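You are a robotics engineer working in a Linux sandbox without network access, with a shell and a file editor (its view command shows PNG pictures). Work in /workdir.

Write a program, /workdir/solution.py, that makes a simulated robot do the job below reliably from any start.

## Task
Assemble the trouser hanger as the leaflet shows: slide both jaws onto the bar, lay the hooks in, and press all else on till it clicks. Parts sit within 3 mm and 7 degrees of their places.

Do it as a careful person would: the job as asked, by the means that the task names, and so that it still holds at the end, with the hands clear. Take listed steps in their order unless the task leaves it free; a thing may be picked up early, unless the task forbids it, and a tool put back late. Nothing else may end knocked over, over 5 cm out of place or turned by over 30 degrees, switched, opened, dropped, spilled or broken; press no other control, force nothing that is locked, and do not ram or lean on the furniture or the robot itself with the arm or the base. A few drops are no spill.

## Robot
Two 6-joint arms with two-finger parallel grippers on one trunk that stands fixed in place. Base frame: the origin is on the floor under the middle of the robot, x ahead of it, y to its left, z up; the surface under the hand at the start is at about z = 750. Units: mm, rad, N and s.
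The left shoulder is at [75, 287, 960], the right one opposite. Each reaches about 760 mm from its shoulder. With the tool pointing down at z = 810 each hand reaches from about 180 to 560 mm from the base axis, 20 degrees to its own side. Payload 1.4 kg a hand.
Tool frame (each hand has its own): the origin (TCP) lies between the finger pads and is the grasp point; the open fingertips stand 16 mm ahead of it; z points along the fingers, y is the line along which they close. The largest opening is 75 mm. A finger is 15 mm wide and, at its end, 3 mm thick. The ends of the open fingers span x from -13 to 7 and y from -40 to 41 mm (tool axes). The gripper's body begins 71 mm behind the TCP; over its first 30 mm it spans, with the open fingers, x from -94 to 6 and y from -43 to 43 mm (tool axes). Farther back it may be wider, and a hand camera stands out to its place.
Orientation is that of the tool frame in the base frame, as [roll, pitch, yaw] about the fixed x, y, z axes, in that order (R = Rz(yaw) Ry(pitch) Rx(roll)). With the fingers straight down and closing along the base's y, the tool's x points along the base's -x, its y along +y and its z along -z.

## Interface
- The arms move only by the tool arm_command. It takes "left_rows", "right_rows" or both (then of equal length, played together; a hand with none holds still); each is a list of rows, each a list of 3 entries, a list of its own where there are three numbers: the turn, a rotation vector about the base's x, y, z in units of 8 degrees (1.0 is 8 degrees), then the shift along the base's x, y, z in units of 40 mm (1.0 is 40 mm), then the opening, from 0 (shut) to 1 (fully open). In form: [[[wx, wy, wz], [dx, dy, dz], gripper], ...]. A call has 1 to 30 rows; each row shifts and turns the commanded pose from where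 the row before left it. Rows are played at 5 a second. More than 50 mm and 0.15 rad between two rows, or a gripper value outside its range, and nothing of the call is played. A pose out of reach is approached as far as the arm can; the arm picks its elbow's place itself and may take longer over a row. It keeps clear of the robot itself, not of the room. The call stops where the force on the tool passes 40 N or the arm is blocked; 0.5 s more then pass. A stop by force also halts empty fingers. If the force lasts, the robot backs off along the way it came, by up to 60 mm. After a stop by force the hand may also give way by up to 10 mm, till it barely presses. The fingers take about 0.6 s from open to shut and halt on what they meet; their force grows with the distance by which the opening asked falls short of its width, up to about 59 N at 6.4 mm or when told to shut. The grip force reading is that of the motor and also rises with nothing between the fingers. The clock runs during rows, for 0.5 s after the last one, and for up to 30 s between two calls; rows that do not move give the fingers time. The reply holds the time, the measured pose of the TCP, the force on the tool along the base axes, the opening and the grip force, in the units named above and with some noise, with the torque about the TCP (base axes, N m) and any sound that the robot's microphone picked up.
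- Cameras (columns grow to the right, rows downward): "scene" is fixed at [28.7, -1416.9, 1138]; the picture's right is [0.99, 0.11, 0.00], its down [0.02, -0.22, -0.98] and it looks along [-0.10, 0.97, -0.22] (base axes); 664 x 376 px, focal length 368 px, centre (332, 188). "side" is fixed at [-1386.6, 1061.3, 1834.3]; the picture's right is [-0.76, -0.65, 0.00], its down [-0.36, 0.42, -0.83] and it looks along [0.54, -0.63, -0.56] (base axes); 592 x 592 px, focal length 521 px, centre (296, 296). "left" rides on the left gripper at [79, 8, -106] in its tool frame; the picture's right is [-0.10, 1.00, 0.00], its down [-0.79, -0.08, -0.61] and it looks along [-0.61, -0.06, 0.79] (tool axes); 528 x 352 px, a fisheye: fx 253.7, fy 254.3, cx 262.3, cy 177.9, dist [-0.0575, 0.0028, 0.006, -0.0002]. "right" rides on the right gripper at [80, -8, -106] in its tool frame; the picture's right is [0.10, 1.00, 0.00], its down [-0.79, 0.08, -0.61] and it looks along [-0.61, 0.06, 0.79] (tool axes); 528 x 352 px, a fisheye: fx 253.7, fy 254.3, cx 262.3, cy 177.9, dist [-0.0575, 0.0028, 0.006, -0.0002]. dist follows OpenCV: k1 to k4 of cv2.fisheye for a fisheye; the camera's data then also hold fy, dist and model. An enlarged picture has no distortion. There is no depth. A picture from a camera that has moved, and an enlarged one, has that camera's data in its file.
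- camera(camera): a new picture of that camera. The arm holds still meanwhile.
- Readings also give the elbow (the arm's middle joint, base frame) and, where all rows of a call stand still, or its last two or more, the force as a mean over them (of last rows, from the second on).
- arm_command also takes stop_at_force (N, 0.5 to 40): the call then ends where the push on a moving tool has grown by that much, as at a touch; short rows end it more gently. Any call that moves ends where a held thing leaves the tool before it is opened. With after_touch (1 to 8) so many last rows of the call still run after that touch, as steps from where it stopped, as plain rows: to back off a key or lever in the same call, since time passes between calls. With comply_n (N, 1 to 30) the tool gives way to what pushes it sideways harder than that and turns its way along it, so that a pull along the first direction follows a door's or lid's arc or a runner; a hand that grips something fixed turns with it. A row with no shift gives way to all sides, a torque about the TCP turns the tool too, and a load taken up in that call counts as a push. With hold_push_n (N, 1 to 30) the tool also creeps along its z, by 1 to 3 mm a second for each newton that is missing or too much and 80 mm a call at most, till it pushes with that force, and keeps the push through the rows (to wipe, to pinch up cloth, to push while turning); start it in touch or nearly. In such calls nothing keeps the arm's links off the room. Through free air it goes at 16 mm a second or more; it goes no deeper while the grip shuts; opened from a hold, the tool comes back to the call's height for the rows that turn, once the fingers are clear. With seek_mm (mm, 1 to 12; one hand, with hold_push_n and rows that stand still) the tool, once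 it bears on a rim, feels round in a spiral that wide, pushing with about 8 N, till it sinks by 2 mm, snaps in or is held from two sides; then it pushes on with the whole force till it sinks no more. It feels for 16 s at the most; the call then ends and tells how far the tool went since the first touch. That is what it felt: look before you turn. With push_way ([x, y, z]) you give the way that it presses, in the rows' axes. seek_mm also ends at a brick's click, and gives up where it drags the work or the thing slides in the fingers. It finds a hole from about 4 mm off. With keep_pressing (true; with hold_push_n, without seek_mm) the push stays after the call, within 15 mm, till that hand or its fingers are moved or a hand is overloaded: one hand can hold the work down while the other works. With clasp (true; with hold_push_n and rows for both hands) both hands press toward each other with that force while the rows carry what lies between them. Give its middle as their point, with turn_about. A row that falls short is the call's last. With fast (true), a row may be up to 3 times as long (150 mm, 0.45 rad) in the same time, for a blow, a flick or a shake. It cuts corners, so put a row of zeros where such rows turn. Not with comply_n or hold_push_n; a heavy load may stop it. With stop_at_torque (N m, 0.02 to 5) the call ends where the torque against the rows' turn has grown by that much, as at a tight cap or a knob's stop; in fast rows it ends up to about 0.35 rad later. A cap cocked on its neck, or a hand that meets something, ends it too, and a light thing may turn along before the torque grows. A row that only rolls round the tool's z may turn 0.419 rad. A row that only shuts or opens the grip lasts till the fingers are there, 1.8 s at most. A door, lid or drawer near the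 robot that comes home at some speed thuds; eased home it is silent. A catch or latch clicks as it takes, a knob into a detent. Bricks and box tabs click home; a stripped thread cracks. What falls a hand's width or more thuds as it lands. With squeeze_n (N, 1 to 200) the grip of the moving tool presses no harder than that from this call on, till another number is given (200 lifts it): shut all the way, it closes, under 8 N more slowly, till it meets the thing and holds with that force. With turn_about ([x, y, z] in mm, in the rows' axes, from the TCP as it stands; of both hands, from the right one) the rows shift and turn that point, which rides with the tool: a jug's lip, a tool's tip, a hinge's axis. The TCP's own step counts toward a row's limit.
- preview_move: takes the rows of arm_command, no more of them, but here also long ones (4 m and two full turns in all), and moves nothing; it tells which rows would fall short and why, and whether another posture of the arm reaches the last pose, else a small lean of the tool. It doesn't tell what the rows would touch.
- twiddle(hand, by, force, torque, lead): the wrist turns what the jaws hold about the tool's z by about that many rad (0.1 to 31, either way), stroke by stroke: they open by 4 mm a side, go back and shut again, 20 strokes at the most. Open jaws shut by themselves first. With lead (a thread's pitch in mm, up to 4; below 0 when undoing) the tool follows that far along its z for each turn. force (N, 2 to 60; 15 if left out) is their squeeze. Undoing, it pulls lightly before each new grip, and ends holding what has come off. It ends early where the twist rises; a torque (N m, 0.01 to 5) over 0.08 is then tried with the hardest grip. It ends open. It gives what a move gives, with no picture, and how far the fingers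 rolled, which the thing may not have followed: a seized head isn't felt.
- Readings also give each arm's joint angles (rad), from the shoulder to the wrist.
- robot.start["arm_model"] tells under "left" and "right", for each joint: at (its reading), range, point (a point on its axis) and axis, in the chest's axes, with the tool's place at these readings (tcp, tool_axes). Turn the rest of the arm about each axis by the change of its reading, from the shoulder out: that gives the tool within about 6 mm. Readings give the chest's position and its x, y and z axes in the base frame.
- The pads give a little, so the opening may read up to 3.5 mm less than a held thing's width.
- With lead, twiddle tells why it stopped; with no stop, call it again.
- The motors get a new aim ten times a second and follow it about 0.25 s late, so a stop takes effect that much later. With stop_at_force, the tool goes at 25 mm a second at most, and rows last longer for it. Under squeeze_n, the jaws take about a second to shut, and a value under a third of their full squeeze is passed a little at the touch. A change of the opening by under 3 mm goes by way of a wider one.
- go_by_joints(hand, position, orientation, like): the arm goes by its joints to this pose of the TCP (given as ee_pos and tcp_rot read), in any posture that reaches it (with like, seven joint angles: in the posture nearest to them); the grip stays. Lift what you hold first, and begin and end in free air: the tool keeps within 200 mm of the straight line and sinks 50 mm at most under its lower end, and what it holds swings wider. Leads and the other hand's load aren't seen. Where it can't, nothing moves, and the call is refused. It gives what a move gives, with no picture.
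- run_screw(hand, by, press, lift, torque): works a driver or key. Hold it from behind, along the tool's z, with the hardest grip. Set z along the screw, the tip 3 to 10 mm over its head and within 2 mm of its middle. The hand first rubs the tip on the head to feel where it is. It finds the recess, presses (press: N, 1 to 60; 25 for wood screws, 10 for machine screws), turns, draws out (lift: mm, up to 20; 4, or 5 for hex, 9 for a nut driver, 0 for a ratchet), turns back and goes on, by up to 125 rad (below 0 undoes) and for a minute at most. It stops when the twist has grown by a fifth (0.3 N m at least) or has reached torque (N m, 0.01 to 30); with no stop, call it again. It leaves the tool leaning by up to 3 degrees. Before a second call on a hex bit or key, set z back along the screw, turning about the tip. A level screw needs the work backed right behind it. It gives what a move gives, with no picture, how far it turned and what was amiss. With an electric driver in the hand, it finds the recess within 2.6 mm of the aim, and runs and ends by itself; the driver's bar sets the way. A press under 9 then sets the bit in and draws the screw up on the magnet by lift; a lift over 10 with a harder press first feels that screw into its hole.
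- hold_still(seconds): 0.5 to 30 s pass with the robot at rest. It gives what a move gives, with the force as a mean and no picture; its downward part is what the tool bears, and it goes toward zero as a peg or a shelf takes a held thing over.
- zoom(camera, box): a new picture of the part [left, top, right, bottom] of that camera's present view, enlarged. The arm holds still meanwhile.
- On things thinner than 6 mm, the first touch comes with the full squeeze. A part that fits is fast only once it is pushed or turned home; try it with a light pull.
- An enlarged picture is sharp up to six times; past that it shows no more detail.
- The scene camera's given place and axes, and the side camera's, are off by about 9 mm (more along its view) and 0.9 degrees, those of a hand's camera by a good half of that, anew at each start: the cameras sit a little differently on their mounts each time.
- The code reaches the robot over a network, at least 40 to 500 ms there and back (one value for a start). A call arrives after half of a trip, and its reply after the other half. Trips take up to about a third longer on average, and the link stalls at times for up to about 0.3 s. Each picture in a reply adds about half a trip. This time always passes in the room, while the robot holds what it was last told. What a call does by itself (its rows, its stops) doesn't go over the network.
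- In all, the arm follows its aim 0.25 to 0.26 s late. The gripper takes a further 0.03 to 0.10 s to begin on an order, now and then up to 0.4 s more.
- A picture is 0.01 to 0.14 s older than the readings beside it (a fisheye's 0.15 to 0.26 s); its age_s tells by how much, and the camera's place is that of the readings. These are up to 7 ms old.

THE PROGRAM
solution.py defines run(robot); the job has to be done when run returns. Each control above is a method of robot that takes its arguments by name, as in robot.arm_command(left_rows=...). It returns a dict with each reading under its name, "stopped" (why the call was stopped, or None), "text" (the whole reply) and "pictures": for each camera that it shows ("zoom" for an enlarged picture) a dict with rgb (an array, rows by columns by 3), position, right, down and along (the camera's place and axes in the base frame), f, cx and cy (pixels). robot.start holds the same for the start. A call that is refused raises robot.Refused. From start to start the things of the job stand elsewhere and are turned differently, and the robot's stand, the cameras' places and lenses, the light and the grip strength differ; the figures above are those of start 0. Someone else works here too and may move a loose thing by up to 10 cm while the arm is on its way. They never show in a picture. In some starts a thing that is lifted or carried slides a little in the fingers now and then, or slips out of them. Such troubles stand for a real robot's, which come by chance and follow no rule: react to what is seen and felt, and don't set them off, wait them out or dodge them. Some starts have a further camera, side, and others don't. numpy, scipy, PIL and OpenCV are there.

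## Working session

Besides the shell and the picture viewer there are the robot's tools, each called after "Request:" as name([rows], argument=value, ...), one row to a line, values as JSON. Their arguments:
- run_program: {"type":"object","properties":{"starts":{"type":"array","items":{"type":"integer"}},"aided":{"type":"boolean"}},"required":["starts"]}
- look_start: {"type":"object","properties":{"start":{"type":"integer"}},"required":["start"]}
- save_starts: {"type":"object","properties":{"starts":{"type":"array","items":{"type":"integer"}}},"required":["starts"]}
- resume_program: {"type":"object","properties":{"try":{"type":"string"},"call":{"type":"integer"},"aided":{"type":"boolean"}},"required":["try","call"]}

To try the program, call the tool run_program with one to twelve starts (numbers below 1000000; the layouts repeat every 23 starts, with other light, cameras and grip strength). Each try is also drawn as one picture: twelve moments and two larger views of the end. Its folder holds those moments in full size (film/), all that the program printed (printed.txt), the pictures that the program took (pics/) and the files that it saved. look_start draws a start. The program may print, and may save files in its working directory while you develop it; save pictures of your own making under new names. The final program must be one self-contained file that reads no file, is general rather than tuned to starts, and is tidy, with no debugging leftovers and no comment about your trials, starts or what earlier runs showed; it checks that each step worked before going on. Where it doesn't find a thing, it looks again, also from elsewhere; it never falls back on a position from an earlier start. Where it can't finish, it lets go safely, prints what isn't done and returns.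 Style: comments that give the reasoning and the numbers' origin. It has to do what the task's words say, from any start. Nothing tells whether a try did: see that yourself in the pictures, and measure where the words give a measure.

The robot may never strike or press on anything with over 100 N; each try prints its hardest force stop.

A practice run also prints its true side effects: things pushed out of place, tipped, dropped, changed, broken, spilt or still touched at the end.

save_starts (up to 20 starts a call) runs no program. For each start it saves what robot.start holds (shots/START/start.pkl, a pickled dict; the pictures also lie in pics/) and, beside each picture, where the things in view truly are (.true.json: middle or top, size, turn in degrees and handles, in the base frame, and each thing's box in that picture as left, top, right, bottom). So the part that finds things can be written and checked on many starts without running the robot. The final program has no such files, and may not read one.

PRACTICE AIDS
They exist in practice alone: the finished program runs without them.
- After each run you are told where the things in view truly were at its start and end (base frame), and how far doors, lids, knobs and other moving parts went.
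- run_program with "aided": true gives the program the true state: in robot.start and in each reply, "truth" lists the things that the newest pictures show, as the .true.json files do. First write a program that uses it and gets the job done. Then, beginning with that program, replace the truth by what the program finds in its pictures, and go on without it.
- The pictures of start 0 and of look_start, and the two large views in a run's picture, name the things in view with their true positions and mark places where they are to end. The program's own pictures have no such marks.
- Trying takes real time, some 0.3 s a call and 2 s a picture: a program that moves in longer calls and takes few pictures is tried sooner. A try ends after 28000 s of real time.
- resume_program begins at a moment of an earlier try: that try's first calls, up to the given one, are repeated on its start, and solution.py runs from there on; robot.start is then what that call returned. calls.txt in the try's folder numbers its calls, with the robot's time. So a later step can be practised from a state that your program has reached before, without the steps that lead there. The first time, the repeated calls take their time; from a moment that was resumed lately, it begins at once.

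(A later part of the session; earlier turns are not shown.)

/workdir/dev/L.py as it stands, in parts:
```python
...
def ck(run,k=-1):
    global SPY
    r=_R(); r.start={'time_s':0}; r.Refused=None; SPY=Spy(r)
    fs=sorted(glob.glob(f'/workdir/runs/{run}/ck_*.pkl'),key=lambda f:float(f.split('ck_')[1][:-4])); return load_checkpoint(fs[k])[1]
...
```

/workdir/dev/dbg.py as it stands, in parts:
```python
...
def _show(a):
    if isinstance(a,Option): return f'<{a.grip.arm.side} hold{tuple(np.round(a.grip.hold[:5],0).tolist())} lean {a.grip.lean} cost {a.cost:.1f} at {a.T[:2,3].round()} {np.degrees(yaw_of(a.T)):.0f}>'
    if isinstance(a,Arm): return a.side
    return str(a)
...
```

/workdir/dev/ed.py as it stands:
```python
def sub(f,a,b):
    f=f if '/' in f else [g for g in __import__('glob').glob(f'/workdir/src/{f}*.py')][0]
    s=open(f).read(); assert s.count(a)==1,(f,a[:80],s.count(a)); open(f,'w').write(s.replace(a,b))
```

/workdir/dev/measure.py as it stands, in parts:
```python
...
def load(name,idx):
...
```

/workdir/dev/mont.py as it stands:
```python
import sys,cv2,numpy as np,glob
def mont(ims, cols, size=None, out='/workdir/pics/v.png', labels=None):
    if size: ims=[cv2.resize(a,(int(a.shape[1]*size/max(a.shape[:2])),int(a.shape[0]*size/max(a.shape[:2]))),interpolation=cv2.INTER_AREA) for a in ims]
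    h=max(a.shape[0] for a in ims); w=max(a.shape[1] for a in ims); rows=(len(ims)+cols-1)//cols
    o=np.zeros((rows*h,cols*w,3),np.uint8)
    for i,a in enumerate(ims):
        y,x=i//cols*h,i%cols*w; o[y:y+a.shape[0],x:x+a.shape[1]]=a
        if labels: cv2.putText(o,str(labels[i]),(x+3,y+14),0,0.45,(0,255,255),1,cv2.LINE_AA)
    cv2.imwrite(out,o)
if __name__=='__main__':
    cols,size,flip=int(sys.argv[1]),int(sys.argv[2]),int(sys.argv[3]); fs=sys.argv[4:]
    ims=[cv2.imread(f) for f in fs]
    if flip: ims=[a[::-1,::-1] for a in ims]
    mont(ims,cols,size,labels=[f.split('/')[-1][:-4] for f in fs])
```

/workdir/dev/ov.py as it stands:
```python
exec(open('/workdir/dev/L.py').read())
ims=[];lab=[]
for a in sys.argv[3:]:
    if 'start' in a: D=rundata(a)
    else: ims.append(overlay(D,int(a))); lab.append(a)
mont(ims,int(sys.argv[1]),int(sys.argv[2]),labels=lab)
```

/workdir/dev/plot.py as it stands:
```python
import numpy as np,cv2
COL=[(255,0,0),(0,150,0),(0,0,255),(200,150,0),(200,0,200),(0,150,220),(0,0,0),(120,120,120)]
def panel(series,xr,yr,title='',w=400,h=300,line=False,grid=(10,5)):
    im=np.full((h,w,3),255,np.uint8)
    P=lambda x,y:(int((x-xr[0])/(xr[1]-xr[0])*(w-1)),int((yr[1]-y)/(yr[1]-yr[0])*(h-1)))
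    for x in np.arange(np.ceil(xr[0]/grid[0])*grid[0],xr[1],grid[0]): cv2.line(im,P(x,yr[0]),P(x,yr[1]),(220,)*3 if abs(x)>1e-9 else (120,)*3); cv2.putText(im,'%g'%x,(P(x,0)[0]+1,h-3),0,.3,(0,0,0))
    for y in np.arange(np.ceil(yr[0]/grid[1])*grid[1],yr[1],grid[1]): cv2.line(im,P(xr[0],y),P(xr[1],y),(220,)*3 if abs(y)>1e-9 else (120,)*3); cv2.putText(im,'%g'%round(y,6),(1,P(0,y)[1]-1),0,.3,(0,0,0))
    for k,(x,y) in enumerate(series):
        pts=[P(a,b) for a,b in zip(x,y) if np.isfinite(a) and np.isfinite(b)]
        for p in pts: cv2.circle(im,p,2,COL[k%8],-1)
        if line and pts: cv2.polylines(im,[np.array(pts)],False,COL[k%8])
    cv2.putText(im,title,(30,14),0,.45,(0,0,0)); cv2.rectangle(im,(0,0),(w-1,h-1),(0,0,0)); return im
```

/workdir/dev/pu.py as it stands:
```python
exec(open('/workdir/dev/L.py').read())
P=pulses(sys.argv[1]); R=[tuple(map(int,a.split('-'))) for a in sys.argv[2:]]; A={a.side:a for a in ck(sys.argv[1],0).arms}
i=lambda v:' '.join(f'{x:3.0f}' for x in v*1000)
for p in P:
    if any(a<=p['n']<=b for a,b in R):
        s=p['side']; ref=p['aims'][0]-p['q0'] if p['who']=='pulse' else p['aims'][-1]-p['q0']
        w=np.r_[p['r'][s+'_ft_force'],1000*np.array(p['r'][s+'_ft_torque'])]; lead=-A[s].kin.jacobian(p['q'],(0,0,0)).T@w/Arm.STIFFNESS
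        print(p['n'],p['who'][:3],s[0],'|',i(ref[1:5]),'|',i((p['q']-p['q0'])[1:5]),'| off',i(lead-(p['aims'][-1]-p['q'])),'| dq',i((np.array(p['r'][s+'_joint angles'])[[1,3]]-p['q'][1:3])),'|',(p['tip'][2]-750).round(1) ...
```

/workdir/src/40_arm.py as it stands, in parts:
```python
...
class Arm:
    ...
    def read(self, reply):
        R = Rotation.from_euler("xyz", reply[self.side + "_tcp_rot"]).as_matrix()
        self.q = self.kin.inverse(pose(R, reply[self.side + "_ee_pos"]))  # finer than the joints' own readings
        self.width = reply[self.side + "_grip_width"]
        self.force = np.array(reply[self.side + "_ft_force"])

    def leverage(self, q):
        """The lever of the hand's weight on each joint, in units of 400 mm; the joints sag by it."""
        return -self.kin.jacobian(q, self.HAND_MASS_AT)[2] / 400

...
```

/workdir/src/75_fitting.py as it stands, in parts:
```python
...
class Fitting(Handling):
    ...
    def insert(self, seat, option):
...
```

Request:
run_program(starts=[1], aided=true)

```text
start 1: the program ran to its end; ended at 99 s after 79 calls; force stops 0; side effects: none; picture: runs/021_start1/film.png
truly, at the start (base frame, mm): white hanger frame middle [507.0, -60.0, 759.0], turned -90.0 degrees; large grey hook middle [615.0, 114.0, 755.0], turned 91.0 degrees; small grey hook middle [375.0, -466.0, 756.0], turned -21.0 degrees; blue hanger jaw middle [418.0, 231.0, 761.0], turned 158.0 degrees; blue hanger jaw middle [367.0, -110.0, 761.0], turned 140.0 degrees; white neck cover middle [727.0, 243.0, 757.0], turned -141.0 degrees; red size button middle [441.0, -98.0, 755.0], turned -138.0 degrees; black grip pad middle [497.0, 283.0, 754.0], turned 135.0 degrees; white hanger lever middle [387.0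, 55.0, 754.0], turned 171.0 degrees; wide steel spring middle [544.0, 214.0, 760.0], turned -141.0 degrees; grey end stop middle [393.0, -225.0, 757.0], turned -108.0 degrees; black grip pad middle [686.0, -275.0, 754.0], turned 75.0 degrees; white hanger lever middle [598.0, -414.0, 754.0], turned -157.0 degrees; wide steel spring middle [673.0, -171.0, 760.0], turned -130.0 degrees; grey end stop middle [634.0, -107.0, 757.0], turned 58.0 degrees; blue packet middle [425.0, 465.0, 758.0], turned -6.0 degrees
truly, at the end (base frame, mm): white hanger frame middle [507.0, -60.0, 759.0], turned -90.0 degrees; large grey hook middle [615.0, 114.0, 755.0], turned 91.0 degrees; small grey hook middle [375.0, -466.0, 756.0], turned -21.0 degrees; blue hanger jaw middle [418.0, 231.0, 761.0], turned 158.0 degrees; blue hanger jaw middle [367.0, -110.0, 761.0], turned 140.0 degrees; white neck cover middle [727.0, 243.0, 757.0], turned -141.0 degrees; red size button middle [441.0, -98.0, 755.0], turned -138.0 degrees; black grip pad middle [497.0, 283.0, 754.0], turned 135.0 degrees; white hanger lever middle [387.0, 55.0, 754.0], turned 171.0 degrees; wide steel spring middle [544.0, 214.0, 760.0], turned -141.0 degrees; grey end stop middle [393.0, -225.0, 757.0], turned -108.0 degrees; black grip pad middle [686.0, -275.0, 754.0], turned 75.0 degrees; white hanger lever middle [598.0, -414.0, 754.0], turned -157.0 degrees; wide steel spring middle [673.0, -171.0, 760.0], turned -130.0 degrees; grey end stop middle [634.0, -107.0, 757.0], turned 58.0 degrees; teal dryer arm middle [425.0, -559.0, 758.0], turned 2.0 degrees
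0.35 zero | sh -2 -2 -2 -2 -2 -2 -2 -2 | el 1 1 1 1 1 1 1 1 | wr -1 -1 -1 -1 -1 -1 -1 -1
0.35 tiny | sh 0 -2 -2 -2 -2 -2 -2 -2 | el 0 1 1 1 1 1 0 0 | wr 0 -1 -1 -1 -1 -1 -1 -1
0.35 roll | sh 3 5 -4 -2 -4 -4 -5 0 | el 10 10 10 -23 -21 -14 -18 -9 | wr -1 -1 -6 11 9 11 11 14
0.35 pitch | sh 2 -7 -2 5 5 3 -4 -2 | el 1 -30 -37 -16 26 24 -14 -20 | wr 13 11 28 14 11 -6 11 13
0.35 shoulder | sh 7 7 3 -5 5 10 16 -12 | el 26 10 21 -21 -34 1 31 12 | wr -3 -1 -6 6 14 7 -6 -6
0.35 zero | sh -12 -12 -12 -12 | el 10 10 10 8 | wr -6 -6 -6 -6
0.35 rebase | sh -11 -14 -12 -12 -12 -12 -12 -12 | el 5 10 7 7 7 7 7 7 | wr -1 -3 -3 -3 -3 -3 -3 -3
0.35 rebase1 | sh -9 -11 -7 -9 -7 -5 -5 -5 | el 10 14 19 28 43 38 38 40 | wr 0 0 2 -1 -5 -3 -3 -5
0.35 rebase6 | sh -5 -5 -5 -5 -5 -5 -5 -5 | el 40 40 40 40 40 40 40 40 | wr -5 -5 -5 -5 -5 -5 -5 -5
0.35 pitch rebase | sh -7 -7 -14 -9 -7 -4 -7 -4 | el 43 29 26 45 57 54 36 47 | wr 2 -1 13 2 7 -1 23 23
time_s: 99.1
left_ee_pos: [476.9, -34.5, 808.0]
left_tcp_rot: [3.138, 0.253, 2.485]
left_ft_force: [-4.0, 2.4, -0.2]
left_ft_torque: [0.01, -0.02, 0.01]
left_grip_width: 0.0
left_grasp_force: 40.6
left_joint angles: [0.677, 1.187, 0.0, 0.651, 1.051, 1.58, 0.021]
left_elbow: [266.0, 133.9, 1059.0]
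right_ee_pos: [252.4, -474.1, 960.2]
right_tcp_rot: [3.136, -0.009, 3.126]
right_ft_force: [0.1, 0.0, 1.2]
right_ft_torque: [0.01, -0.01, 0.02]
right_grip_width: 74.9
right_grasp_force: 0.0
right_joint angles: [-0.637, 0.096, 0.0, 1.806, 1.25, 1.573, -0.621]
right_elbow: [96.0, -327.0, 1223.0]
left joints allow a turn about the tool's z of: [2.094, -2.094]
chest position: [-0.0, -0.0, 960.0]
chest axes: [[1.0, 0.0, 0.0], [0.0, 1.0, 0.0], [0.0, 0.0, 1.0]]
```

```bash
cd /workdir; cat > dev/ev.py <<'EOF'
# unexpected moves of things, from the truth of aided runs
import sys,pickle,re,numpy as np
K={'white hanger frame':'frame','large grey hook':'large hook','small grey hook':'small hook','blue hanger jaw':'jaw','white neck cover':'neck cover','red size button':'button','black grip pad':'pad','white hanger lever':'lever','wide steel spring':'spring','grey end stop':'end stop'}
only=[a for a in sys.argv[1:] if 'start' not in a and '-' not in a]; R=[tuple(map(int,a.split('-'))) for a in sys.argv[1:] if '-' in a]
for run in [a for a in sys.argv[1:] if 'start' in a]:
    D=pickle.load(open(f'/workdir/runs/{run}/data.pkl','rb')); print('==',run)
    ops=[(int(m[1]),m[2]) for m in re.finditer(r'\[(\d+) .*?>> (?:pick|draw_in) ([a-z ]+) <',open(f'/workdir/runs/{run}/log.txt').read())]
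    T=[]
    for n,name,who,k,r in [(0,'camera',0,0,D['start'])]+D['calls']:
        if name not in('zoom','camera'): continue
        seen=[t for t in r.get('truth') or [] if t['name'] in K]; used=[]; out=[]
        seen.sort(key=lambda t:min([np.linalg.norm(x['c']-t['centre']) for x in T if x['k']==K[t['name']]]+[1e9]))
        for t in seen:
            kk=K[t['name']]; c=np.array(t['centre']); C=[x for x in T if x['k']==kk]; cand=[x for x in C if not any(x is u for u in used)]
            x=min(cand,key=lambda x:np.linalg.norm(x['c']-c),default=None)
            if x is None or (len(C)<(2 if kk in('jaw','pad','lever','spring','end stop') else 1) and np.linalg.norm(x['c']-c)>5):
                x=dict(k=kk,c=c,yaw=t['yaw'],n=n,tilt=t['tilt']); T.append(x)
            used.append(x); dy=(t['yaw']-x['yaw']+180)%360-180; op=([o for m,o in ops if m<n] or [''])[-1]
            lim=(0.5,0.5) if only else (5,5)
            if np.linalg.norm(x['c']-c)>lim[0] or abs(dy)>lim[1] or abs(t['tilt']-x['tilt'])>lim[1]:
                if (kk in only and any(a<=n<=b for a,b in R)) if only else (op!=kk or t['tilt']>5): out.append((kk,f"{x['n']}-{n} {kk} {x['c'].astype(int)}+{(c-x['c']).astype(int)} yaw{dy:+.0f} tilt{t['tilt']:.0f} ({op})",c))
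                x.update(c=c,yaw=t['yaw'],tilt=t['tilt'])
            x['n']=n
        fr=next(x for x in T if x['k']=='frame') if any(x['k']=='frame' for x in T) else None
        for kk,s,c in out:
            if only or kk=='frame' or fr is None: print(' ',s); continue
            a=np.radians(fr['yaw']); d=(c-fr['c'])[:2]; u=d@[np.cos(a),np.sin(a)]; v=d@[-np.sin(a),np.cos(a)]+12
            rid={'large hook':(0,65),'small hook':(0,-28),'button':(0,0),'neck cover':(0,28),'jaw':(120,-16),'pad':(120,-52),'lever':(120,-16),'spring':(120,-24),'end stop':(155,0)}[kk]
            if not(abs(abs(u)-rid[0])<25 and abs(v-rid[1])<12 and c[2]<772): print(' ',s)
EOF
python3 dev/ev.py 020_start{0,1,3,4,5,6,7,8,9,10,11} | sed 's/  */ /g; s/\[ /[/g' | head -120
```

```text
== 020_start0
 458-464 frame [341 -1 759]+[-2 6 0] yaw+1 tilt0 (large hook)
 884-887 frame [339 5 759]+[-10 2 3] yaw-3 tilt2 (end stop)
 980-983 frame [329 7 762]+[-5 2 -2] yaw+0 tilt1 (end stop)
== 020_start1
 211-214 frame [431 -39 759]+[-4 -4 0] yaw+0 tilt0 (small hook)
 452-456 frame [427 -43 759]+[-6 1 0] yaw+0 tilt0 (large hook)
 567-585 frame [421 -42 759]+[-6 3 0] yaw+0 tilt0 (large hook)
== 020_start3
 150-153 lever [343 -155 754]+[-43 -87 0] yaw-2 tilt0 (small hook)
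 321-337 frame [397 -2 759]+[-5 -3 0] yaw-1 tilt0 (large hook)
 443-448 frame [392 -5 759]+[-5 -4 0] yaw-1 tilt0 (button)
 723-729 pad [303 -78 788]+[-15 37 -34] yaw+31 tilt180 (pad)
 743-750 pad [288 -41 754]+[-2 -2 38] yaw+0 tilt179 (pad)
 750-752 pad [286 -43 792]+[57 -91 -1] yaw-111 tilt179 (pad)
 754-756 pad [343 -134 791]+[-57 91 2] yaw+111 tilt179 (pad)
 758-766 pad [286 -43 793]+[1 1 -39] yaw+0 tilt180 (pad)
 773-787 pad [287 -42 754]+[-1 0 38] yaw+0 tilt179 (pad)
 787-789 pad [286 -42 792]+[56 -92 -2] yaw-111 tilt179 (pad)
 968-980 pad [343 -136 762]+[-55 94 30] yaw+113 tilt178 (pad)
 1005-1007 pad [288 -42 792]+[50 -95 -2] yaw-113 tilt179 (pad)
 1200-1212 pad [337 -136 762]+[-48 92 31] yaw+114 tilt179 (pad)
 1237-1239 pad [289 -44 793]+[45 -94 -5] yaw-114 tilt180 (pad)
 1434-1450 pad [337 -138 762]+[-49 98 28] yaw+115 tilt179 (pad)
 1451-1460 pad [288 -40 790]+[-2 -3 -36] yaw+0 tilt180 (pad)
 1467-1474 pad [286 -43 754]+[0 0 37] yaw+0 tilt180 (pad)
 1474-1476 pad [286 -43 791]+[50 -92 0] yaw-114 tilt179 (pad)
 1619-1631 pad [336 -137 761]+[-48 96 31] yaw+115 tilt179 (pad)
 1653-1655 pad [288 -41 792]+[45 -95 0] yaw-115 tilt179 (pad)
 1834-1848 pad [333 -138 761]+[-47 93 30] yaw+116 tilt179 (pad)
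 1849-1857 pad [286 -45 791]+[0 1 -37] yaw+0 tilt180 (pad)
 1864-1868 pad [286 -44 754]+[0 -1 35] yaw+0 tilt180 (pad)
 1868-1870 pad [286 -45 789]+[45 -93 0] yaw-115 tilt178 (pad)
 2044-2055 pad [332 -137 761]+[-44 97 32] yaw+114 tilt178 (pad)
 2056-2078 pad [288 -40 793]+[-2 -6 -4] yaw+0 tilt180 (pad)
 2078-2080 pad [286 -46 789]+[46 -93 2] yaw-114 tilt179 (pad)
 2278-2289 pad [331 -139 761]+[-46 95 30] yaw+115 tilt178 (pad)
 2291-2299 pad [285 -44 791]+[0 -2 -37] yaw+0 tilt180 (pad)
 2306-2312 pad [285 -46 754]+[0 0 37] yaw+0 tilt180 (pad)
 2312-2314 pad [285 -46 791]+[42 -95 -1] yaw-114 tilt178 (pad)
 2315-2317 pad [327 -141 790]+[-1 -1 -29] yaw+0 tilt179 (pad)
 2335-2341 jaw [366 -135 761]+[-4 -4 0] yaw-2 tilt0 (pad)
 2493-2505 pad [326 -142 761]+[-6 1 -2] yaw-1 tilt178 (pad)
 2505-2511 pad [320 -141 759]+[5 1 1] yaw+0 tilt178 (pad)
 2520-2532 pad [325 -140 760]+[-44 93 30] yaw+114 tilt179 (pad)
 2556-2558 pad [281 -47 790]+[42 -95 1] yaw-114 tilt179 (pad)
 2560-2562 pad [323 -142 791]+[2 1 -31] yaw+0 tilt178 (pad)
 2574-2584 frame [387 -9 759]+[-5 -1 0] yaw-5 tilt0 (pad)
 2743-2758 pad [325 -141 761]+[-45 94 30] yaw+115 tilt180 (pad)
 2760-2770 pad [280 -47 791]+[-1 1 -37] yaw-1 tilt180 (pad)
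 2777-2783 pad [279 -46 754]+[-1 -2 37] yaw-2 tilt179 (pad)
 2783-2785 pad [278 -48 791]+[45 -95 1] yaw-112 tilt179 (pad)
 2958-2965 pad [320 -144 757]+[-43 96 35] yaw+113 tilt179 (pad)
 2968-2976 pad [277 -48 792]+[-2 -1 -38] yaw-1 tilt180 (pad)
 2982-2991 pad [275 -49 754]+[-2 -3 37] yaw+0 tilt180 (pad)
 2991-2993 pad [273 -52 791]+[47 -94 2] yaw-113 tilt178 (pad)
== 020_start4
 203-207 frame [405 -26 759]+[6 -3 0] yaw+0 tilt0 (small hook)
== 020_start5
 219-229 small hook [586 -58 756]+[-6 -1 28] yaw-2 tilt6 (small hook)
 955-958 end stop [430 122 768]+[-3 1 -7] yaw+0 tilt7 (end stop)
 964-970 end stop [427 123 761]+[1 1 7] yaw+1 tilt7 (end stop)
 984-987 end stop [428 124 768]+[-2 1 -6] yaw+0 tilt6 (end stop)
 987-993 end stop [426 125 762]+[1 -3 -4] yaw+0 tilt7 (end stop)
 993-998 end stop [427 122 758]+[0 -1 9] yaw+0 tilt7 (end stop)
 1004-1010 frame [428 -33 759]+[0 0 0] yaw+6 tilt0 (end stop)
 1010-1018 end stop [427 121 767]+[-104 -136 29] yaw-59 tilt7 (end stop)
 1037-1045 pad [371 90 757]+[-4 -2 23] yaw+1 tilt6 (frame)
 1037-1045 pad [353 -145 757]+[1 -4 25] yaw+2 tilt6 (frame)
 1037-1045 large hook [479 -39 755]+[-2 0 27] yaw+2 tilt5 (frame)
 1037-1045 jaw [406 88 761]+[-4 -2 27] yaw+0 tilt6 (frame)
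 1037-1045 small hook [387 -30 756]+[-3 -2 29] yaw+0 tilt1 (frame)
 1037-1045 neck cover [443 -34 759]+[-3 -2 29] yaw+0 tilt1 (frame)
 1037-1045 jaw [388 -148 761]+[2 -2 30] yaw+2 tilt6 (frame)
 1037-1045 button [415 -33 767]+[-3 -1 30] yaw+1 tilt1 (frame)
 1045-1048 button [412 -34 797]+[0 1 1] yaw-7 tilt2 (frame)
 1045-1048 neck cover [440 -36 788]+[-2 -2 1] yaw-6 tilt2 (frame)
 1045-1048 small hook [384 -32 785]+[0 4 1] yaw-7 tilt2 (frame)
 1045-1048 large hook [477 -39 782]+[-2 -6 2] yaw-7 tilt5 (frame)
 1045-1048 jaw [402 86 788]+[13 2 -1] yaw-6 tilt6 (frame)
 1045-1048 pad [367 88 780]+[13 5 -1] yaw-6 tilt6 (frame)
 1045-1048 jaw [390 -150 791]+[-14 4 2] yaw-6 tilt7 (frame)
 1045-1048 pad [354 -149 782]+[-13 9 3] yaw-7 tilt7 (frame)
 1497-1503 frame [425 -33 759]+[2 -3 1] yaw-6 tilt0 (end stop)
 1795-1802 jaw [436 80 761]+[5 -2 0] yaw-2 tilt0 (end stop)
 1808-1815 frame [427 -36 760]+[1 -4 -1] yaw-6 tilt0 (end stop)
 1922-1928 frame [428 -40 759]+[1 -5 3] yaw-4 tilt2 (end stop)
 1981-1990 pad [419 86 758]+[-1 -2 21] yaw-1 tilt6 (frame)
 1981-1990 jaw [452 71 761]+[-2 -2 26] yaw-2 tilt6 (frame)
 1981-1990 end stop [483 101 757]+[-2 -4 26] yaw-1 tilt2 (frame)
 1981-1990 button [418 -40 770]+[-4 -3 27] yaw-1 tilt2 (frame)
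 1981-1990 large hook [477 -67 755]+[-4 -4 27] yaw+0 tilt5 (frame)
 1981-1990 neck cover [443 -51 761]+[-4 -4 27] yaw-1 tilt2 (frame)
 1981-1990 pad [324 -125 757]+[-6 0 27] yaw-3 tilt6 (frame)
 1981-1990 small hook [390 -26 756]+[-1 -5 29] yaw-4 tilt2 (frame)
 1981-1990 jaw [358 -139 761]+[-8 -1 31] yaw-3 tilt6 (frame)
 1990-1993 small hook [389 -31 785]+[-1 5 3] yaw+7 tilt2 (frame)
 1990-1993 button [414 -43 797]+[0 8 3] yaw+7 tilt1 (frame)
 1990-1993 pad [318 -125 784]+[10 -2 2] yaw+7 tilt7 (frame)
 1990-1993 neck cover [439 -55 788]+[1 11 4] yaw+7 tilt1 (frame)
 1990-1993 jaw [350 -140 792]+[12 2 2] yaw+7 tilt7 (frame)
 1990-1993 large hook [473 -71 782]+[3 15 5] yaw+6 tilt3 (frame)
 1990-1993 pad [418 84 779]+[-14 7 4] yaw+7 tilt7 (frame)
 1990-1993 jaw [450 69 787]+[-13 11 4] yaw+7 tilt7 (frame)
 1990-1993 end stop [481 97 783]+[-16 14 5] yaw+7 tilt1 (frame)
 2190-2196 frame [426 -39 759]+[0 -5 1] yaw-4 tilt0 (end stop)
 2365-2373 frame [426 -44 760]+[0 -4 0] yaw-6 tilt0 (end stop)
 2482-2496 pad [428 82 757]+[1 -2 22] yaw-1 tilt7 (frame)
 2482-2496 jaw [459 63 762]+[0 -2 25] yaw-1 tilt7 (frame)
 2482-2496 pad [316 -116 757]+[-5 2 26] yaw-3 tilt7 (frame)
 2482-2496 end stop [497 88 757]+[-4 -2 27] yaw+1 tilt1 (frame)
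 2482-2496 large hook [473 -74 755]+[-4 -5 28] yaw-2 tilt4 (frame)
 2482-2496 neck cover [440 -55 759]+[-4 -5 29] yaw-3 tilt1 (frame)
 2482-2496 small hook [390 -29 756]+[-1 -2 30] yaw-7 tilt1 (frame)
 2482-2496 button [416 -43 767]+[-3 -3 30] yaw+0 tilt1 (frame)
 2482-2496 jaw [347 -133 761]+[-6 1 31] yaw-4 tilt7 (frame)
 2496-2499 small hook [389 -31 786]+[1 2 5] yaw+8 tilt1 (frame)
 2496-2499 button [413 -46 797]+[2 5 6] yaw+7 tilt1 (frame)
 2496-2499 neck cover [436 -60 788]+[4 8 6] yaw+7 tilt1 (frame)
 2496-2499 pad [311 -114 783]+[13 -7 4] yaw+7 tilt7 (frame)
```

```bash
cd /workdir; python3 - <<'EOF'
exec(open('dev/ed.py').read())
sub('dev/ev.py',"else (op!=kk or t['tilt']>5):","else ((op!=kk and op!='frame' and not(kk=='frame' and np.linalg.norm(x['c']-c)<12)) or abs(t['tilt']-x['tilt'])>8):")
EOF
python3 dev/ev.py 020_start{5,6,7,8,9,10,11} | sed 's/  */ /g; s/\[ /[/g' | head -60;  dev/lg 020_start3 | awk -F'[][ ]' '$2>=690 && $2<=745'
```

```text
== 020_start5
 1795-1802 jaw [436 80 761]+[5 -2 0] yaw-2 tilt0 (end stop)
== 020_start6
== 020_start7
 813-822 pad [199 -202 838]+[75 37 -70] yaw-2 tilt6 (pad)
 822-826 pad [274 -165 768]+[-46 -31 -4] yaw+2 tilt23 (pad)
 826-829 pad [228 -196 764]+[334 26 29] yaw+11 tilt8 (pad)
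 846-854 spring [549 -262 760]+[10 -4 0] yaw-1 tilt0 (pad)
== 020_start8
 850-859 pad [183 -203 869]+[101 44 -95] yaw-2 tilt5 (pad)
 879-889 pad [179 -208 883]+[104 49 -106] yaw-1 tilt7 (pad)
 909-919 pad [175 -212 877]+[107 52 -99] yaw-1 tilt10 (pad)
== 020_start9
== 020_start10
 713-731 large hook [311 36 771]+[11 2 12] yaw-19 tilt39 (large hook)
 749-752 large hook [338 80 784]+[263 315 1] yaw+63 tilt16 (large hook)
 752-759 large hook [601 395 785]+[10 -9 -30] yaw-15 tilt0 (large hook)
== 020_start11
 630-633 jaw [422 -83 761]+[12 62 31] yaw-2 tilt2 (pad)
 630-633 large hook [479 52 755]+[60 -169 18] yaw+1 tilt7 (pad)
 630-633 jaw [379 151 769]+[108 -402 4] yaw+3 tilt6 (pad)
 630-633 frame [429 41 759]+[59 -170 22] yaw+2 tilt4 (pad)
 630-633 neck cover [441 45 759]+[62 -170 20] yaw+2 tilt4 (pad)
 630-633 button [414 39 767]+[62 -171 22] yaw+2 tilt4 (pad)
 630-633 small hook [389 35 756]+[60 -173 22] yaw+2 tilt4 (pad)
 635-642 frame [488 -129 781]+[1 1 -18] yaw-1 tilt2 (pad)
[691 p268] aligned [1.11 1.42 4.01]
[699 p268] REPLY {'heard': 'snap'} 
[699 p268] entered [-0.6  -0.32  0.2 ]
[700 p268] REPLY {'heard': 'pop'} 
[700 p268] pressed 4 [-0.83  0.24  0.28]
[703 p269] sits pad on the left 0.73 [-0.04  0.12  0.51] [ 0.59  0.27 -0.45]
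[703 p269] >> pick pad <left lean 28 cost 3.5 at [568.  28.] 171>
[719 p273]    fit check_load pad 0.82/77 [-0.09  0.17  0.07] [-1.6 -1.9 -1.4]
[721 p273] REPLY {'left hand out of reach, approached as far as the arm can': "row 13 (row 13: the arm would meet the robot's body; short by 6.0 mm and 0.017 rad)"} 
[724 p275] REPLY {'left hand out of reach, approached as far as the arm can': "row 1 (row 1: the arm would meet the robot's body; short by 26.0 mm and 0.017 rad)"} 
[729 p276]    fit locate pad 0.15/142 [-0.23 -0.83  0.97] [ 0.2 -0.   0.9]
[729 p276] SETBACK the pad is no longer where it was
[729 p276] >> look_for Kind(name='pad', shape=<<run_path>.Shape object at 0x7f6ba6752250>, period=180, holds=[Hold(x=0, y=0, z=3.3, closing=0, width=22, seats=True, askew
[736 p280] >> pick pad <right lean 0 cost 0.3 at [284. -38.] 32>
[743 p285]    fit locate pad 1.00/106 [-0.25  0.81 -1.42] [-0.3 -0.3  0.1]
```

```bash
cd /workdir; sed -i 's/    if isinstance(a,Arm): return a.side/    if isinstance(a,Arm): return a.side\n    if isinstance(a,Kind): return a.name/' dev/dbg.py; for s in 0 1 3 4 5 6 7 8 9 10 11; do echo == $s; grep "REPLY" runs/020_start$s/log.txt | grep -v heard | sed 's/^\[\([0-9]*\) [^]]*\]/\1/' | awk '{n=$1; $1=""; gsub(/[0-9.]+/,""); gsub(/, approached as far as the arm can/,""); gsub(/rows? [, to]*/,""); s=substr($0,8,95); if(!(s in c)) o[++k]=s; c[s]++; if(c[s]<4) f[s]=f[s]" "n} END{for(i=1;i<=k;i++) print c[o[i]],f[o[i]],o[i]}'; done; dev/lg 020_start11 | awk -F'[][ ]' '$2>=575 && $2<=636'
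```

```text
== 0
== 1
== 3
2  721 724 {'left hand out of reach': "(: the arm would meet the robot's body; short by  mm and  rad)"}
== 4
1  568 {} stopped in (right hand): the force on the tool passed its limit at  N (the readings are from
== 5
== 6
8  400 418 419 {} stopped in (right hand): the force on the tool passed its limit at  N (the readings are from
== 7
1  486 {} stopped in (right hand): the held thing left the tool; the commanded pose is now the measure
5  792 818 819 {'right hand out of reach': "(: the arm would meet the robot's body; short by  mm and  rad)"}
1  850 {} stopped in (right hand): the force on the tool passed its limit at  N (the readings are from
== 8
1  800 {'right hand out of reach': "(: the arm would meet the robot's body; short by  mm and  rad)"}
== 9
1  375 {'left hand out of reach': "(: the arm would meet the robot's body; short by  mm and  rad)"}
== 10
1  177 {} stopped in (right hand): the force on the tool passed its limit at  N (the readings are from
118  494 500 501 {'left hand out of reach': "(: the arm would meet the robot's body; short by  mm and  rad)"}
4  726 727 781 {'left hand out of reach': '(: joint  at its end ( is at the shoulder); short by  mm and  rad)'
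== 11
[581 p241] >> push_jaw right jaw on the right [[ 0.01 -1.    0.   -0.1 ]
[583 p242]    fit sight_jaw jaw 0.95/351 [-0.24 -0.3   0.02] [ 0.3 -0.   2.1]
[583 p242] jaw [166.17   0.85   0.42] 5.26
[585 p243] jaw [144.33   0.1    0.16] 2.24
[587 p244]    fit sight_jaw jaw 0.67/349 [-0.29  0.3  -0.21] [-0. -0. -0.]
[587 p244] jaw [121.32   0.15  -0.02] 2.14
[593 p245] jaw [117.05   0.35  -0.26] 2.08
[598 p246] jaw [118.25   0.44  -0.14] 0.98
[600 p246] >> pick pad <left lean 10 cost 0.7 at [398. -39.] -79>
[621 p250] >> insert pad on the left <left lean 10 cost 0.6 at [336. 143.] -79>
[628 p253] REPLY {'heard': 'snap'} 
[630 p254]    fit sight_hanger frame 0.23/747 [0.38 1.02 0.06] [ 0.3 -0.  -0.2]
[630 p254] SETBACK the frame is no longer where it was
```

```bash
cd /workdir; python3 dev/pu.py 020_start11 621-634; python3 dev/ov.py 3 460 020_start11 252 253 254
```

```text
622 fol l | -577 997 -464 -34 | -583 995 -462 -33 | off  -7  -5  -6 -26   7  -4 | dq  -0   1 | 43.8 2.07
625 fol l |  92  10 -85  -2 |  90  11 -84   0 | off   0  -1   6  28 -13  -5 | dq  -1   1 | 15.0 2.08
627 pul l |  -0  -0 -28 -57 |  -1   1  -4 -13 | off  -0  -4  -1   1 -16   2 | dq  -0   1 | 15.2 2.08
628 pul l |  66  -0 -40 -40 |  18   0 -10  -5 | off  -2  11  -2  13  -9  -4 | dq   0  -2 | 10.0 2.08
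629 pul l | -75  -0   0 -33 | -25   0   6  -4 | off  -0 -25  -8 -46  -6   4 | dq   1  -2 | 17.4 2.08
631 fol l | -62 -31  93  -0 | -59 -32 115  -0 | off  -2   2   2  42  -3 -12 | dq   0   1 | 41.4 2.05
632 fol l | 554 -972 432  44 | 549 -953 442  43 | off  -2 -29 -12 -152  -6  15 | dq  -1   1 | 40.0 1.1
```

View /workdir/pics/v.png

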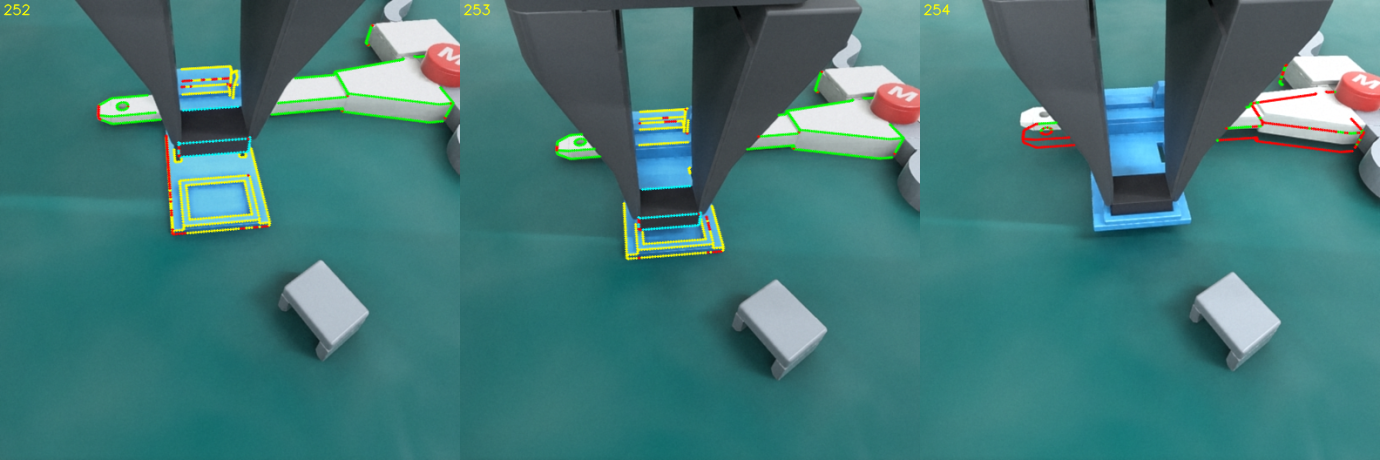

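```bash
cd /workdir; cat > dev/lg <<'EOF'
#!/bin/bash
grep "^\[[0-9]* p" /workdir/runs/$1/log.txt | grep -v "CHECKPOINT\|==== \|set_aside\|   part " | sed 's/hold([^)]*) //; s/ [0-9]*s\]/]/; s/  */ /g; s/\[ /[/g' | cut -c1-130 | awk -F'[][ ]' -v a=${2:-0} -v b=${3:-99999} '$2>=a && $2<=b'
EOF
dev/lg 020_start6 325 402 | grep -v REPLY; python3 dev/pu.py 020_start6 394-400;  dev/lg 020_start4 558 570| grep -v REPLY; python3 dev/pu.py 020_start4 563-568; dev/lg 020_start10 160 180 | grep -v REPLY; python3 dev/pu.py 020_start10 172-177; python3 dev/pu.py 020_start7 845-850
```

```text
[325 p171] entered [-1. -0.31 6.35]
[328 p172] pressed 4 [-0.34 0.72 -0.34]
[331 p173] sits large hook 0.94 [0.41 -0.08 0.35] [-0.21 0.12 0.31]
[331 p173] >> pick button <right lean 0 cost 1.1 at [596. -283.] 162>
[339 p178] SETBACK the button has been moved
[339 p178] >> pick button <right lean -10 cost 1.5 at [606. -285.] 165>
[347 p184] fit locate button 0.98/69 [-0.21 -1.67 -3.16] [-0. 0.2 0. ]
[361 p184] SETBACK the fingers did not get round the button
[363 p184] >> pick button <right lean -10 cost 1.1 at [602. -280.] 18>
[367 p186] fit locate button 0.98/60 [-0.3 0.79 2.82] [0.5 0.3 0. ]
[367 p186] SETBACK a place is out of the right arm's reach
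[368 p186] >> pick button <right lean 20 cost 1.8 at [611. -276.] -87>
[371 p188] SETBACK the button has been moved
[371 p188] >> pick button <right lean -10 cost 1.1 at [602. -280.] 25>
[391 p191] SETBACK the fingers did not get round the button
[391 p191] >> pick button <right lean -10 cost 1.0 at [602. -279.] 19>
[400 p194] SETBACK the right arm was stopped: stopped in row 2 (right hand): the force on the tool passed its limit at 40 N (the r
[402 p194] >> pick button <right lean 20 cost 1.7 at [607. -278.] -86>
395 fol r |  22  46 -62  -1 |  34  34 -58   2 | off   2 -12 -35 -120  14 -27 | dq   0  -4 | 9.8 0.6
397 pul r |  35   0 -39 -39 |   3 -21  14  -7 | off  18 -19 -54 -237 -24 -40 | dq  -0   2 | 13.3 0.58
398 pul r |  44   0 -48  34 |  20 -34  12   8 | off  -1  19 -34  16  10  20 | dq   0   1 | 12.2 0.55
399 pul r |  34   0  28 -34 |  -1 -52  24  -4 | off  15 -21 -90 -314 -35 -74 | dq  -3   8 | 26.1 0.49
400 pul r |  -0   0  61  -0 |  12  34  42   6 | off  12 -13  -9 -321  12 -69 | dq  -2   4 | 11.5 0.53
[561 p203] fit locate neck cover 0.94/242 [8.92 3.02 -1.85] [0.9 -0.3 -0.1]
[568 p203] SETBACK the right arm was stopped: stopped in row 2 (right hand): the force on the tool passed its limit at 40 N (the r
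[570 p203] >> pick end stop <right lean 0 cost 0.6 at [534. -119.] -59>
563 pul r |  41  -1 -56  41 |   3   1 -21   9 | off  -1   6  15 109  11   8 | dq  -1   2 | 7.2 0.48
564 pul r |  35  -1  50  31 |  13 -47  14   3 | off   4   8 -63 -156   3  -3 | dq  -2   4 | 15.4 0.43
565 pul r |   0  -1  95  46 |  17 -33  37  13 | off   4  28 -20 119   3   5 | dq   8 -16 | 11.6 0.4
566 pul r |   0  -1  66 -37 |  31 -54  63  -0 | off   3  13 -81 -203  -1 -11 | dq   2  -2 | 3.3 0.35
567 pul r |  25  -2 -52 -37 | -23  39 -25  -1 | off   4 -29  30 -131  -3  -3 | dq   6 -10 | 6.4 0.39
568 pul r |  65  -1 -45  -0 |  27 -34  14  -4 | off   6  28 -42 -114 -10  -4 | dq  12 -28 | -0.3 0.35
[177 p127] SETBACK the right arm was stopped: stopped in row 2 (right hand): the force on the tool passed its limit at 40 N (the r
[179 p127] >> pick small hook <right lean 20 cost 2.3 at [585. -76.] -12>
172 pul r |  -0   1  76  -0 |  25 -65  47   0 | off   0  35 -51 179   4  15 | dq   0   2 | 51.5 0.4
173 pul r |  -1   1  60  26 |   5  49  -7   3 | off  -7 -11  39 -12   9  -3 | dq  -4   4 | 35.5 0.45
174 pul r |  -0   1 -59 -46 |  36 -37  33 -11 | off  -9 -39 -124 -622   3 -102 | dq   2  -6 | 26.4 0.41
175 pul r |  -1   1 -85 -35 |   0  11  12  -8 | off -14 -66 -71 -625  16 -110 | dq   4  -8 | 23.7 0.42
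176 pul r |  -1   1 -87 -40 |  15  -0  24  -5 | off -14 -73 -110 -842  19 -140 | dq   4  -6 | 16.5 0.42
177 pul r |  -1   1 -90 -61 |  11  -5   8  -2 | off   1   5 -29 -251  -3 -46 | dq   3  -7 | 12.4 0.41
845 fol r | -29 130 -178 -79 |  14  40 -50  -2 | off   8  15 -136 -241  61 -25 | dq  -4   7 | 19.6 0.64
847 pul r | -12  17 -98 -76 |  24 -53  78  54 | off   9  21 -99 -172  46  -7 | dq   3  -5 | 25.8 0.59
848 pul r | -13  18 -100 -58 |  88 -66  91  58 | off  -1 110 -53 413  59  10 | dq  -1   0 | 9.8 0.52
849 pul r | -15  23 -106 -58 |  16 -11   3  42 | off  -8  70   7 276  66   8 | dq   4  -7 | 6.8 0.51
850 pul r | -16  25 -107 -77 |  73 -196 -23  14 | off  13 102 -210  66   6 -108 | dq   8 -15 | 6.9 0.32
```

```bash
cd /workdir; cat > /tmp/a.py <<'EOF'
import pickle,numpy as np,sys,cv2; sys.path.insert(0,'/workdir/dev')
from plot import panel; from mont import mont
np.set_printoptions(precision=2,suppress=True,linewidth=200)
ALL=pickle.load(open('/tmp/all.pkl','rb'))
bad={3:('left',721),4:('right',568),6:('right',400),7:('right',790),8:('right',800),9:('left',370),10:('left',490)}
P=[p for p in ALL if p['who']=='pulse' and p['bend']>0.9 and not(p['s'] in bad and p['side']==bad[p['s']][0] and p['n']>=bad[p['s']][1]) and not (p['s']==10 and p['n']>170)]
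U=np.array([p['aims'][0]-p['q0'] for p in P])*1000; E=np.array([(p['q']-p['q0']) for p in P])*1000
S=np.array([f"{p['s']}{p['side'][0]}" for p in P]); N=np.array([p['n'] for p in P])
tap=(U[:,1]>2)&(abs(U[:,3:]).max(1)<2); ims=[]
for j in (1,3,4,5):
    m=(abs(U[:,j])>3)&~tap
    ims.append(panel([(U[m,j],E[m,j])],(-90,90),(-30,30),f'joint {j}',600,400))
    for sg in(1,-1):
        k=np.flatnonzero(m&(U[:,j]*sg>0)); u=U[k,j]*sg; e=E[k,j]*sg
        best=min((np.mean(np.minimum((e-g*np.maximum(u-b,0))**2,50)),g,b) for g in np.arange(.15,.7,.025) for b in range(5,55))
        r=np.clip(e-best[1]*np.maximum(u-best[2],0),-7,7); means={s:r[S[k]==s].mean() for s in set(S[k]) if (S[k]==s).sum()>20}
        r2=r-np.array([means.get(s,0) for s in S[k]]); near=(S[k][1:]==S[k][:-1])&(np.diff(N[k])<8)
        print(j,sg,len(k),np.array(best),'res',r.std().round(2),'arm spread',np.std(list(means.values())).round(2),'autocorr',np.corrcoef(r2[1:][near],r2[:-1][near])[0,1].round(2))
mont(ims,2)
EOF
python3 /tmp/a.py
```

```text
1 1 525 [16.59  0.45 38.  ] res 4.03 arm spread 1.28 autocorr 0.36
1 -1 564 [19.9   0.35 41.  ] res 4.27 arm spread 1.62 autocorr 0.47
3 1 805 [13.53  0.25  6.  ] res 3.66 arm spread 2.13 autocorr 0.19
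3 -1 1590 [13.76  0.17 13.  ] res 3.67 arm spread 1.17 autocorr 0.29
4 1 852 [ 3.49  0.3  20.  ] res 1.86 arm spread 0.85 autocorr 0.32
4 -1 891 [ 3.15  0.3  21.  ] res 1.77 arm spread 0.73 autocorr 0.31
5 1 47 [18.81  0.3   5.  ] res 3.81 arm spread 0.0 autocorr 0.94
5 -1 87 [22.12  0.15 19.  ] res 4.39 arm spread 0.0 autocorr 0.82
```

View /workdir/pics/v.png

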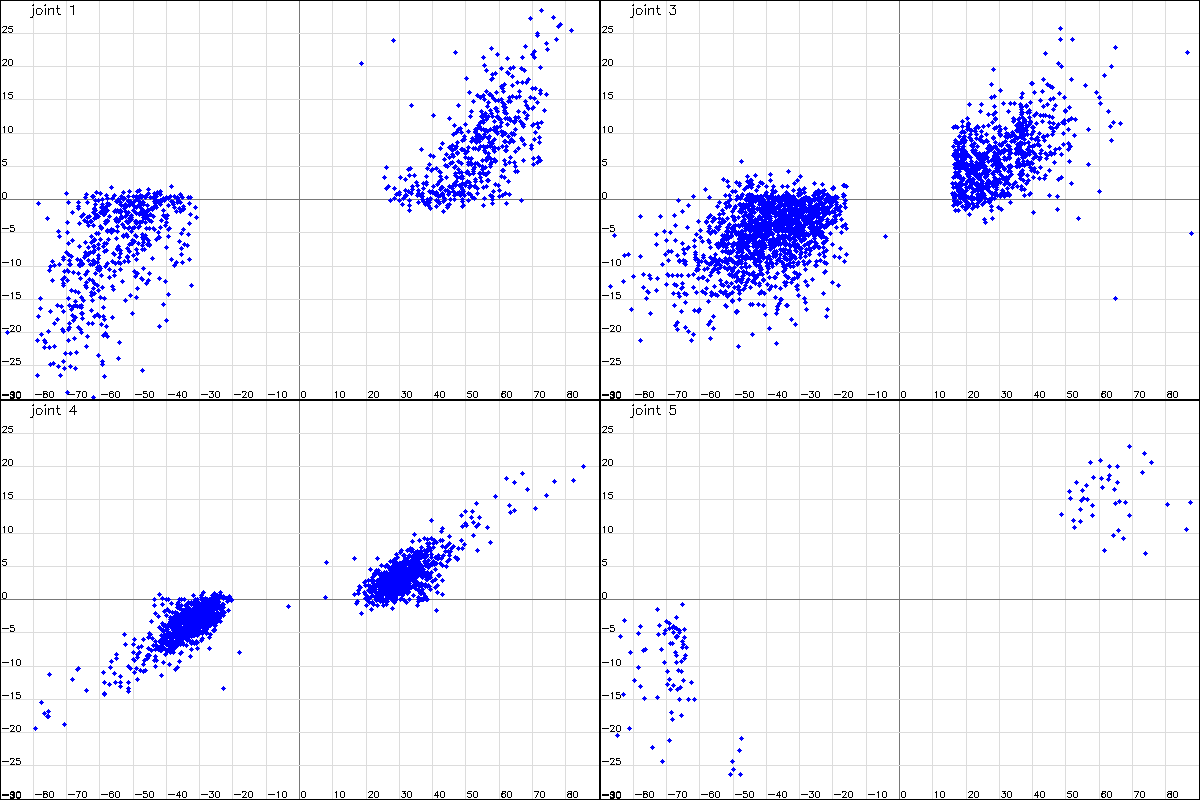

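```bash
cd /workdir; cat > /tmp/b.py <<'EOF'
exec(open('/tmp/a.py').read().split('for j in')[0])
exec(open('/workdir/dev/L.py').read()); A={a.side:a for a in ck('020_start1',0).arms}
LV=np.array([A[p['side']].leverage(p['q0']) for p in P]); Q=np.array([p['q0'] for p in P])
prevE=np.vstack([np.zeros(6),E[:-1]]); prevU=np.vstack([np.zeros(6),U[:-1]]); cons=np.r_[False,np.diff(N)<=2]
for j in (3,1):
  m=(abs(U[:,j])>3)&~tap&cons; arms=[s for s in sorted(set(S)) if (m&(S==s)).sum()>25]; m&=np.isin(S,arms); O=np.array([S==s for s in arms]).T*1.
  sg=np.sign(U[:,j]); F=dict(u=U[:,j],sg=sg,one=np.ones(len(U)))
  def reg(F,extra=None):
    X=np.array(list(F.values())).T
    if extra is not None: X=np.c_[X,extra]
    c=np.linalg.lstsq(X[m],E[m,j],rcond=None)[0]; print(j,dict(zip(F,c.round(2).tolist())),'res',(E[m,j]-X[m]@c).std().round(2)); return c[len(F):]
  reg(F); F['other']=U[:,4-j]; F['otherE']=E[:,4-j]; reg(F); F['lev']=LV[:,j]; F['sglev']=sg*abs(LV[:,j]); reg(F); F['prevE']=prevE[:,j]; F['prevU']=prevU[:,j]; reg(F)
  c=reg(F,np.c_[O,O*sg[:,None]]); print(arms); print(c.reshape(2,-1).round(1))
m=abs(U[:,3])<3; print('unpulsed pitch',E[m&~tap,3].mean(),E[m&~tap,3].std(),'tap',E[m&tap,3].mean(),E[m&tap,3].std())
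for s in('3r','5r','5l','0l'):
    k=(S==s)&(abs(U[:,3])>3)&(abs(U[:,1])<2); b=U[k,3]-E[k,3]/0.3
    print(s,[(int(np.mean(N[k][i])),int(b[i][U[k,3][i]>0].mean()),int(b[i][U[k,3][i]<0].mean())) for i in np.array_split(np.arange(k.sum()),6)])
EOF
python3 /tmp/b.py
```

```text
3 {'u': 0.15, 'sg': 0.46, 'one': 1.29} res 4.22
3 {'u': 0.14, 'sg': 0.49, 'one': 1.19, 'other': -0.03, 'otherE': 0.14} res 4.18
3 {'u': 0.14, 'sg': 0.83, 'one': 1.18, 'other': -0.03, 'otherE': 0.14, 'lev': 0.23, 'sglev': -12.14} res 4.18
3 {'u': 0.22, 'sg': -1.38, 'one': 0.79, 'other': -0.03, 'otherE': 0.16, 'lev': 0.65, 'sglev': -14.12, 'prevE': 0.37, 'prevU': -0.1} res 3.84
3 {'u': 0.26, 'sg': -2.7, 'one': -0.19, 'other': -0.02, 'otherE': 0.16, 'lev': -14.23, 'sglev': -14.29, 'prevE': 0.24, 'prevU': -0.07} res 3.51
[np.str_('0l'), np.str_('0r'), np.str_('11l'), np.str_('1r'), np.str_('3r'), np.str_('4l'), np.str_('4r'), np.str_('5l'), np.str_('5r'), np.str_('7r'), np.str_('8l'), np.str_('8r'), np.str_('9l')]
[[-1.2 -0.8 -0.5  0.1  0.8 -0.6  1.4 -0.   3.7  0.8 -0.1 -3.3 -0.7]
 [ 1.2 -1.6 -0.6  0.3 -0.2 -1.6  0.9 -0.2  0.5 -1.   0.3 -0.6  0. ]]
1 {'u': 0.24, 'sg': -6.67, 'one': 0.65} res 4.82
1 {'u': 0.26, 'sg': -7.29, 'one': 0.61, 'other': -0.04, 'otherE': 0.22} res 4.73
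1 {'u': 0.38, 'sg': 3.23, 'one': -4.65, 'other': -0.03, 'otherE': 0.26, 'lev': 6.7, 'sglev': -18.74} res 4.08
1 {'u': 0.41, 'sg': 1.27, 'one': -5.62, 'other': -0.03, 'otherE': 0.26, 'lev': 7.75, 'sglev': -17.82, 'prevE': 0.05, 'prevU': -0.03} res 3.98
1 {'u': 0.41, 'sg': 2.99, 'one': -6.07, 'other': -0.02, 'otherE': 0.18, 'lev': 8.97, 'sglev': -20.23, 'prevE': 0.01, 'prevU': -0.03} res 3.83
[np.str_('0l'), np.str_('0r'), np.str_('11l'), np.str_('3r'), np.str_('4l'), np.str_('5l'), np.str_('5r')]
[[-2.3 -2.4  0.4  0.2 -0.3 -1.5 -0.2]
 [ 0.   0.4  1.  -0.5  1.2  0.2  0.6]]
unpulsed pitch 0.11743490952683527 1.9488934078142184 tap 0.22701318402443085 1.7156496220291666
3r [(774, 5, -27), (1281, -1, -34), (1753, 9, -16), (2209, 10, -20), (2605, 13, -16), (3022, 10, -25)]
5r [(871, -3, -32), (1505, -5, -29), (1728, -3, -29), (1959, -9, -36), (2221, -4, -31), (2580, -3, -34)]
5l [(633, 15, -17), (833, 16, -13), (919, 7, -17), (961, 8, -19), (987, 21, -19), (1683, 16, -21)]
0l [(426, 11, -6), (648, 6, -24), (813, 17, -16), (917, 17, 2), (980, 20, 6), (1035, 22, 0)]
```

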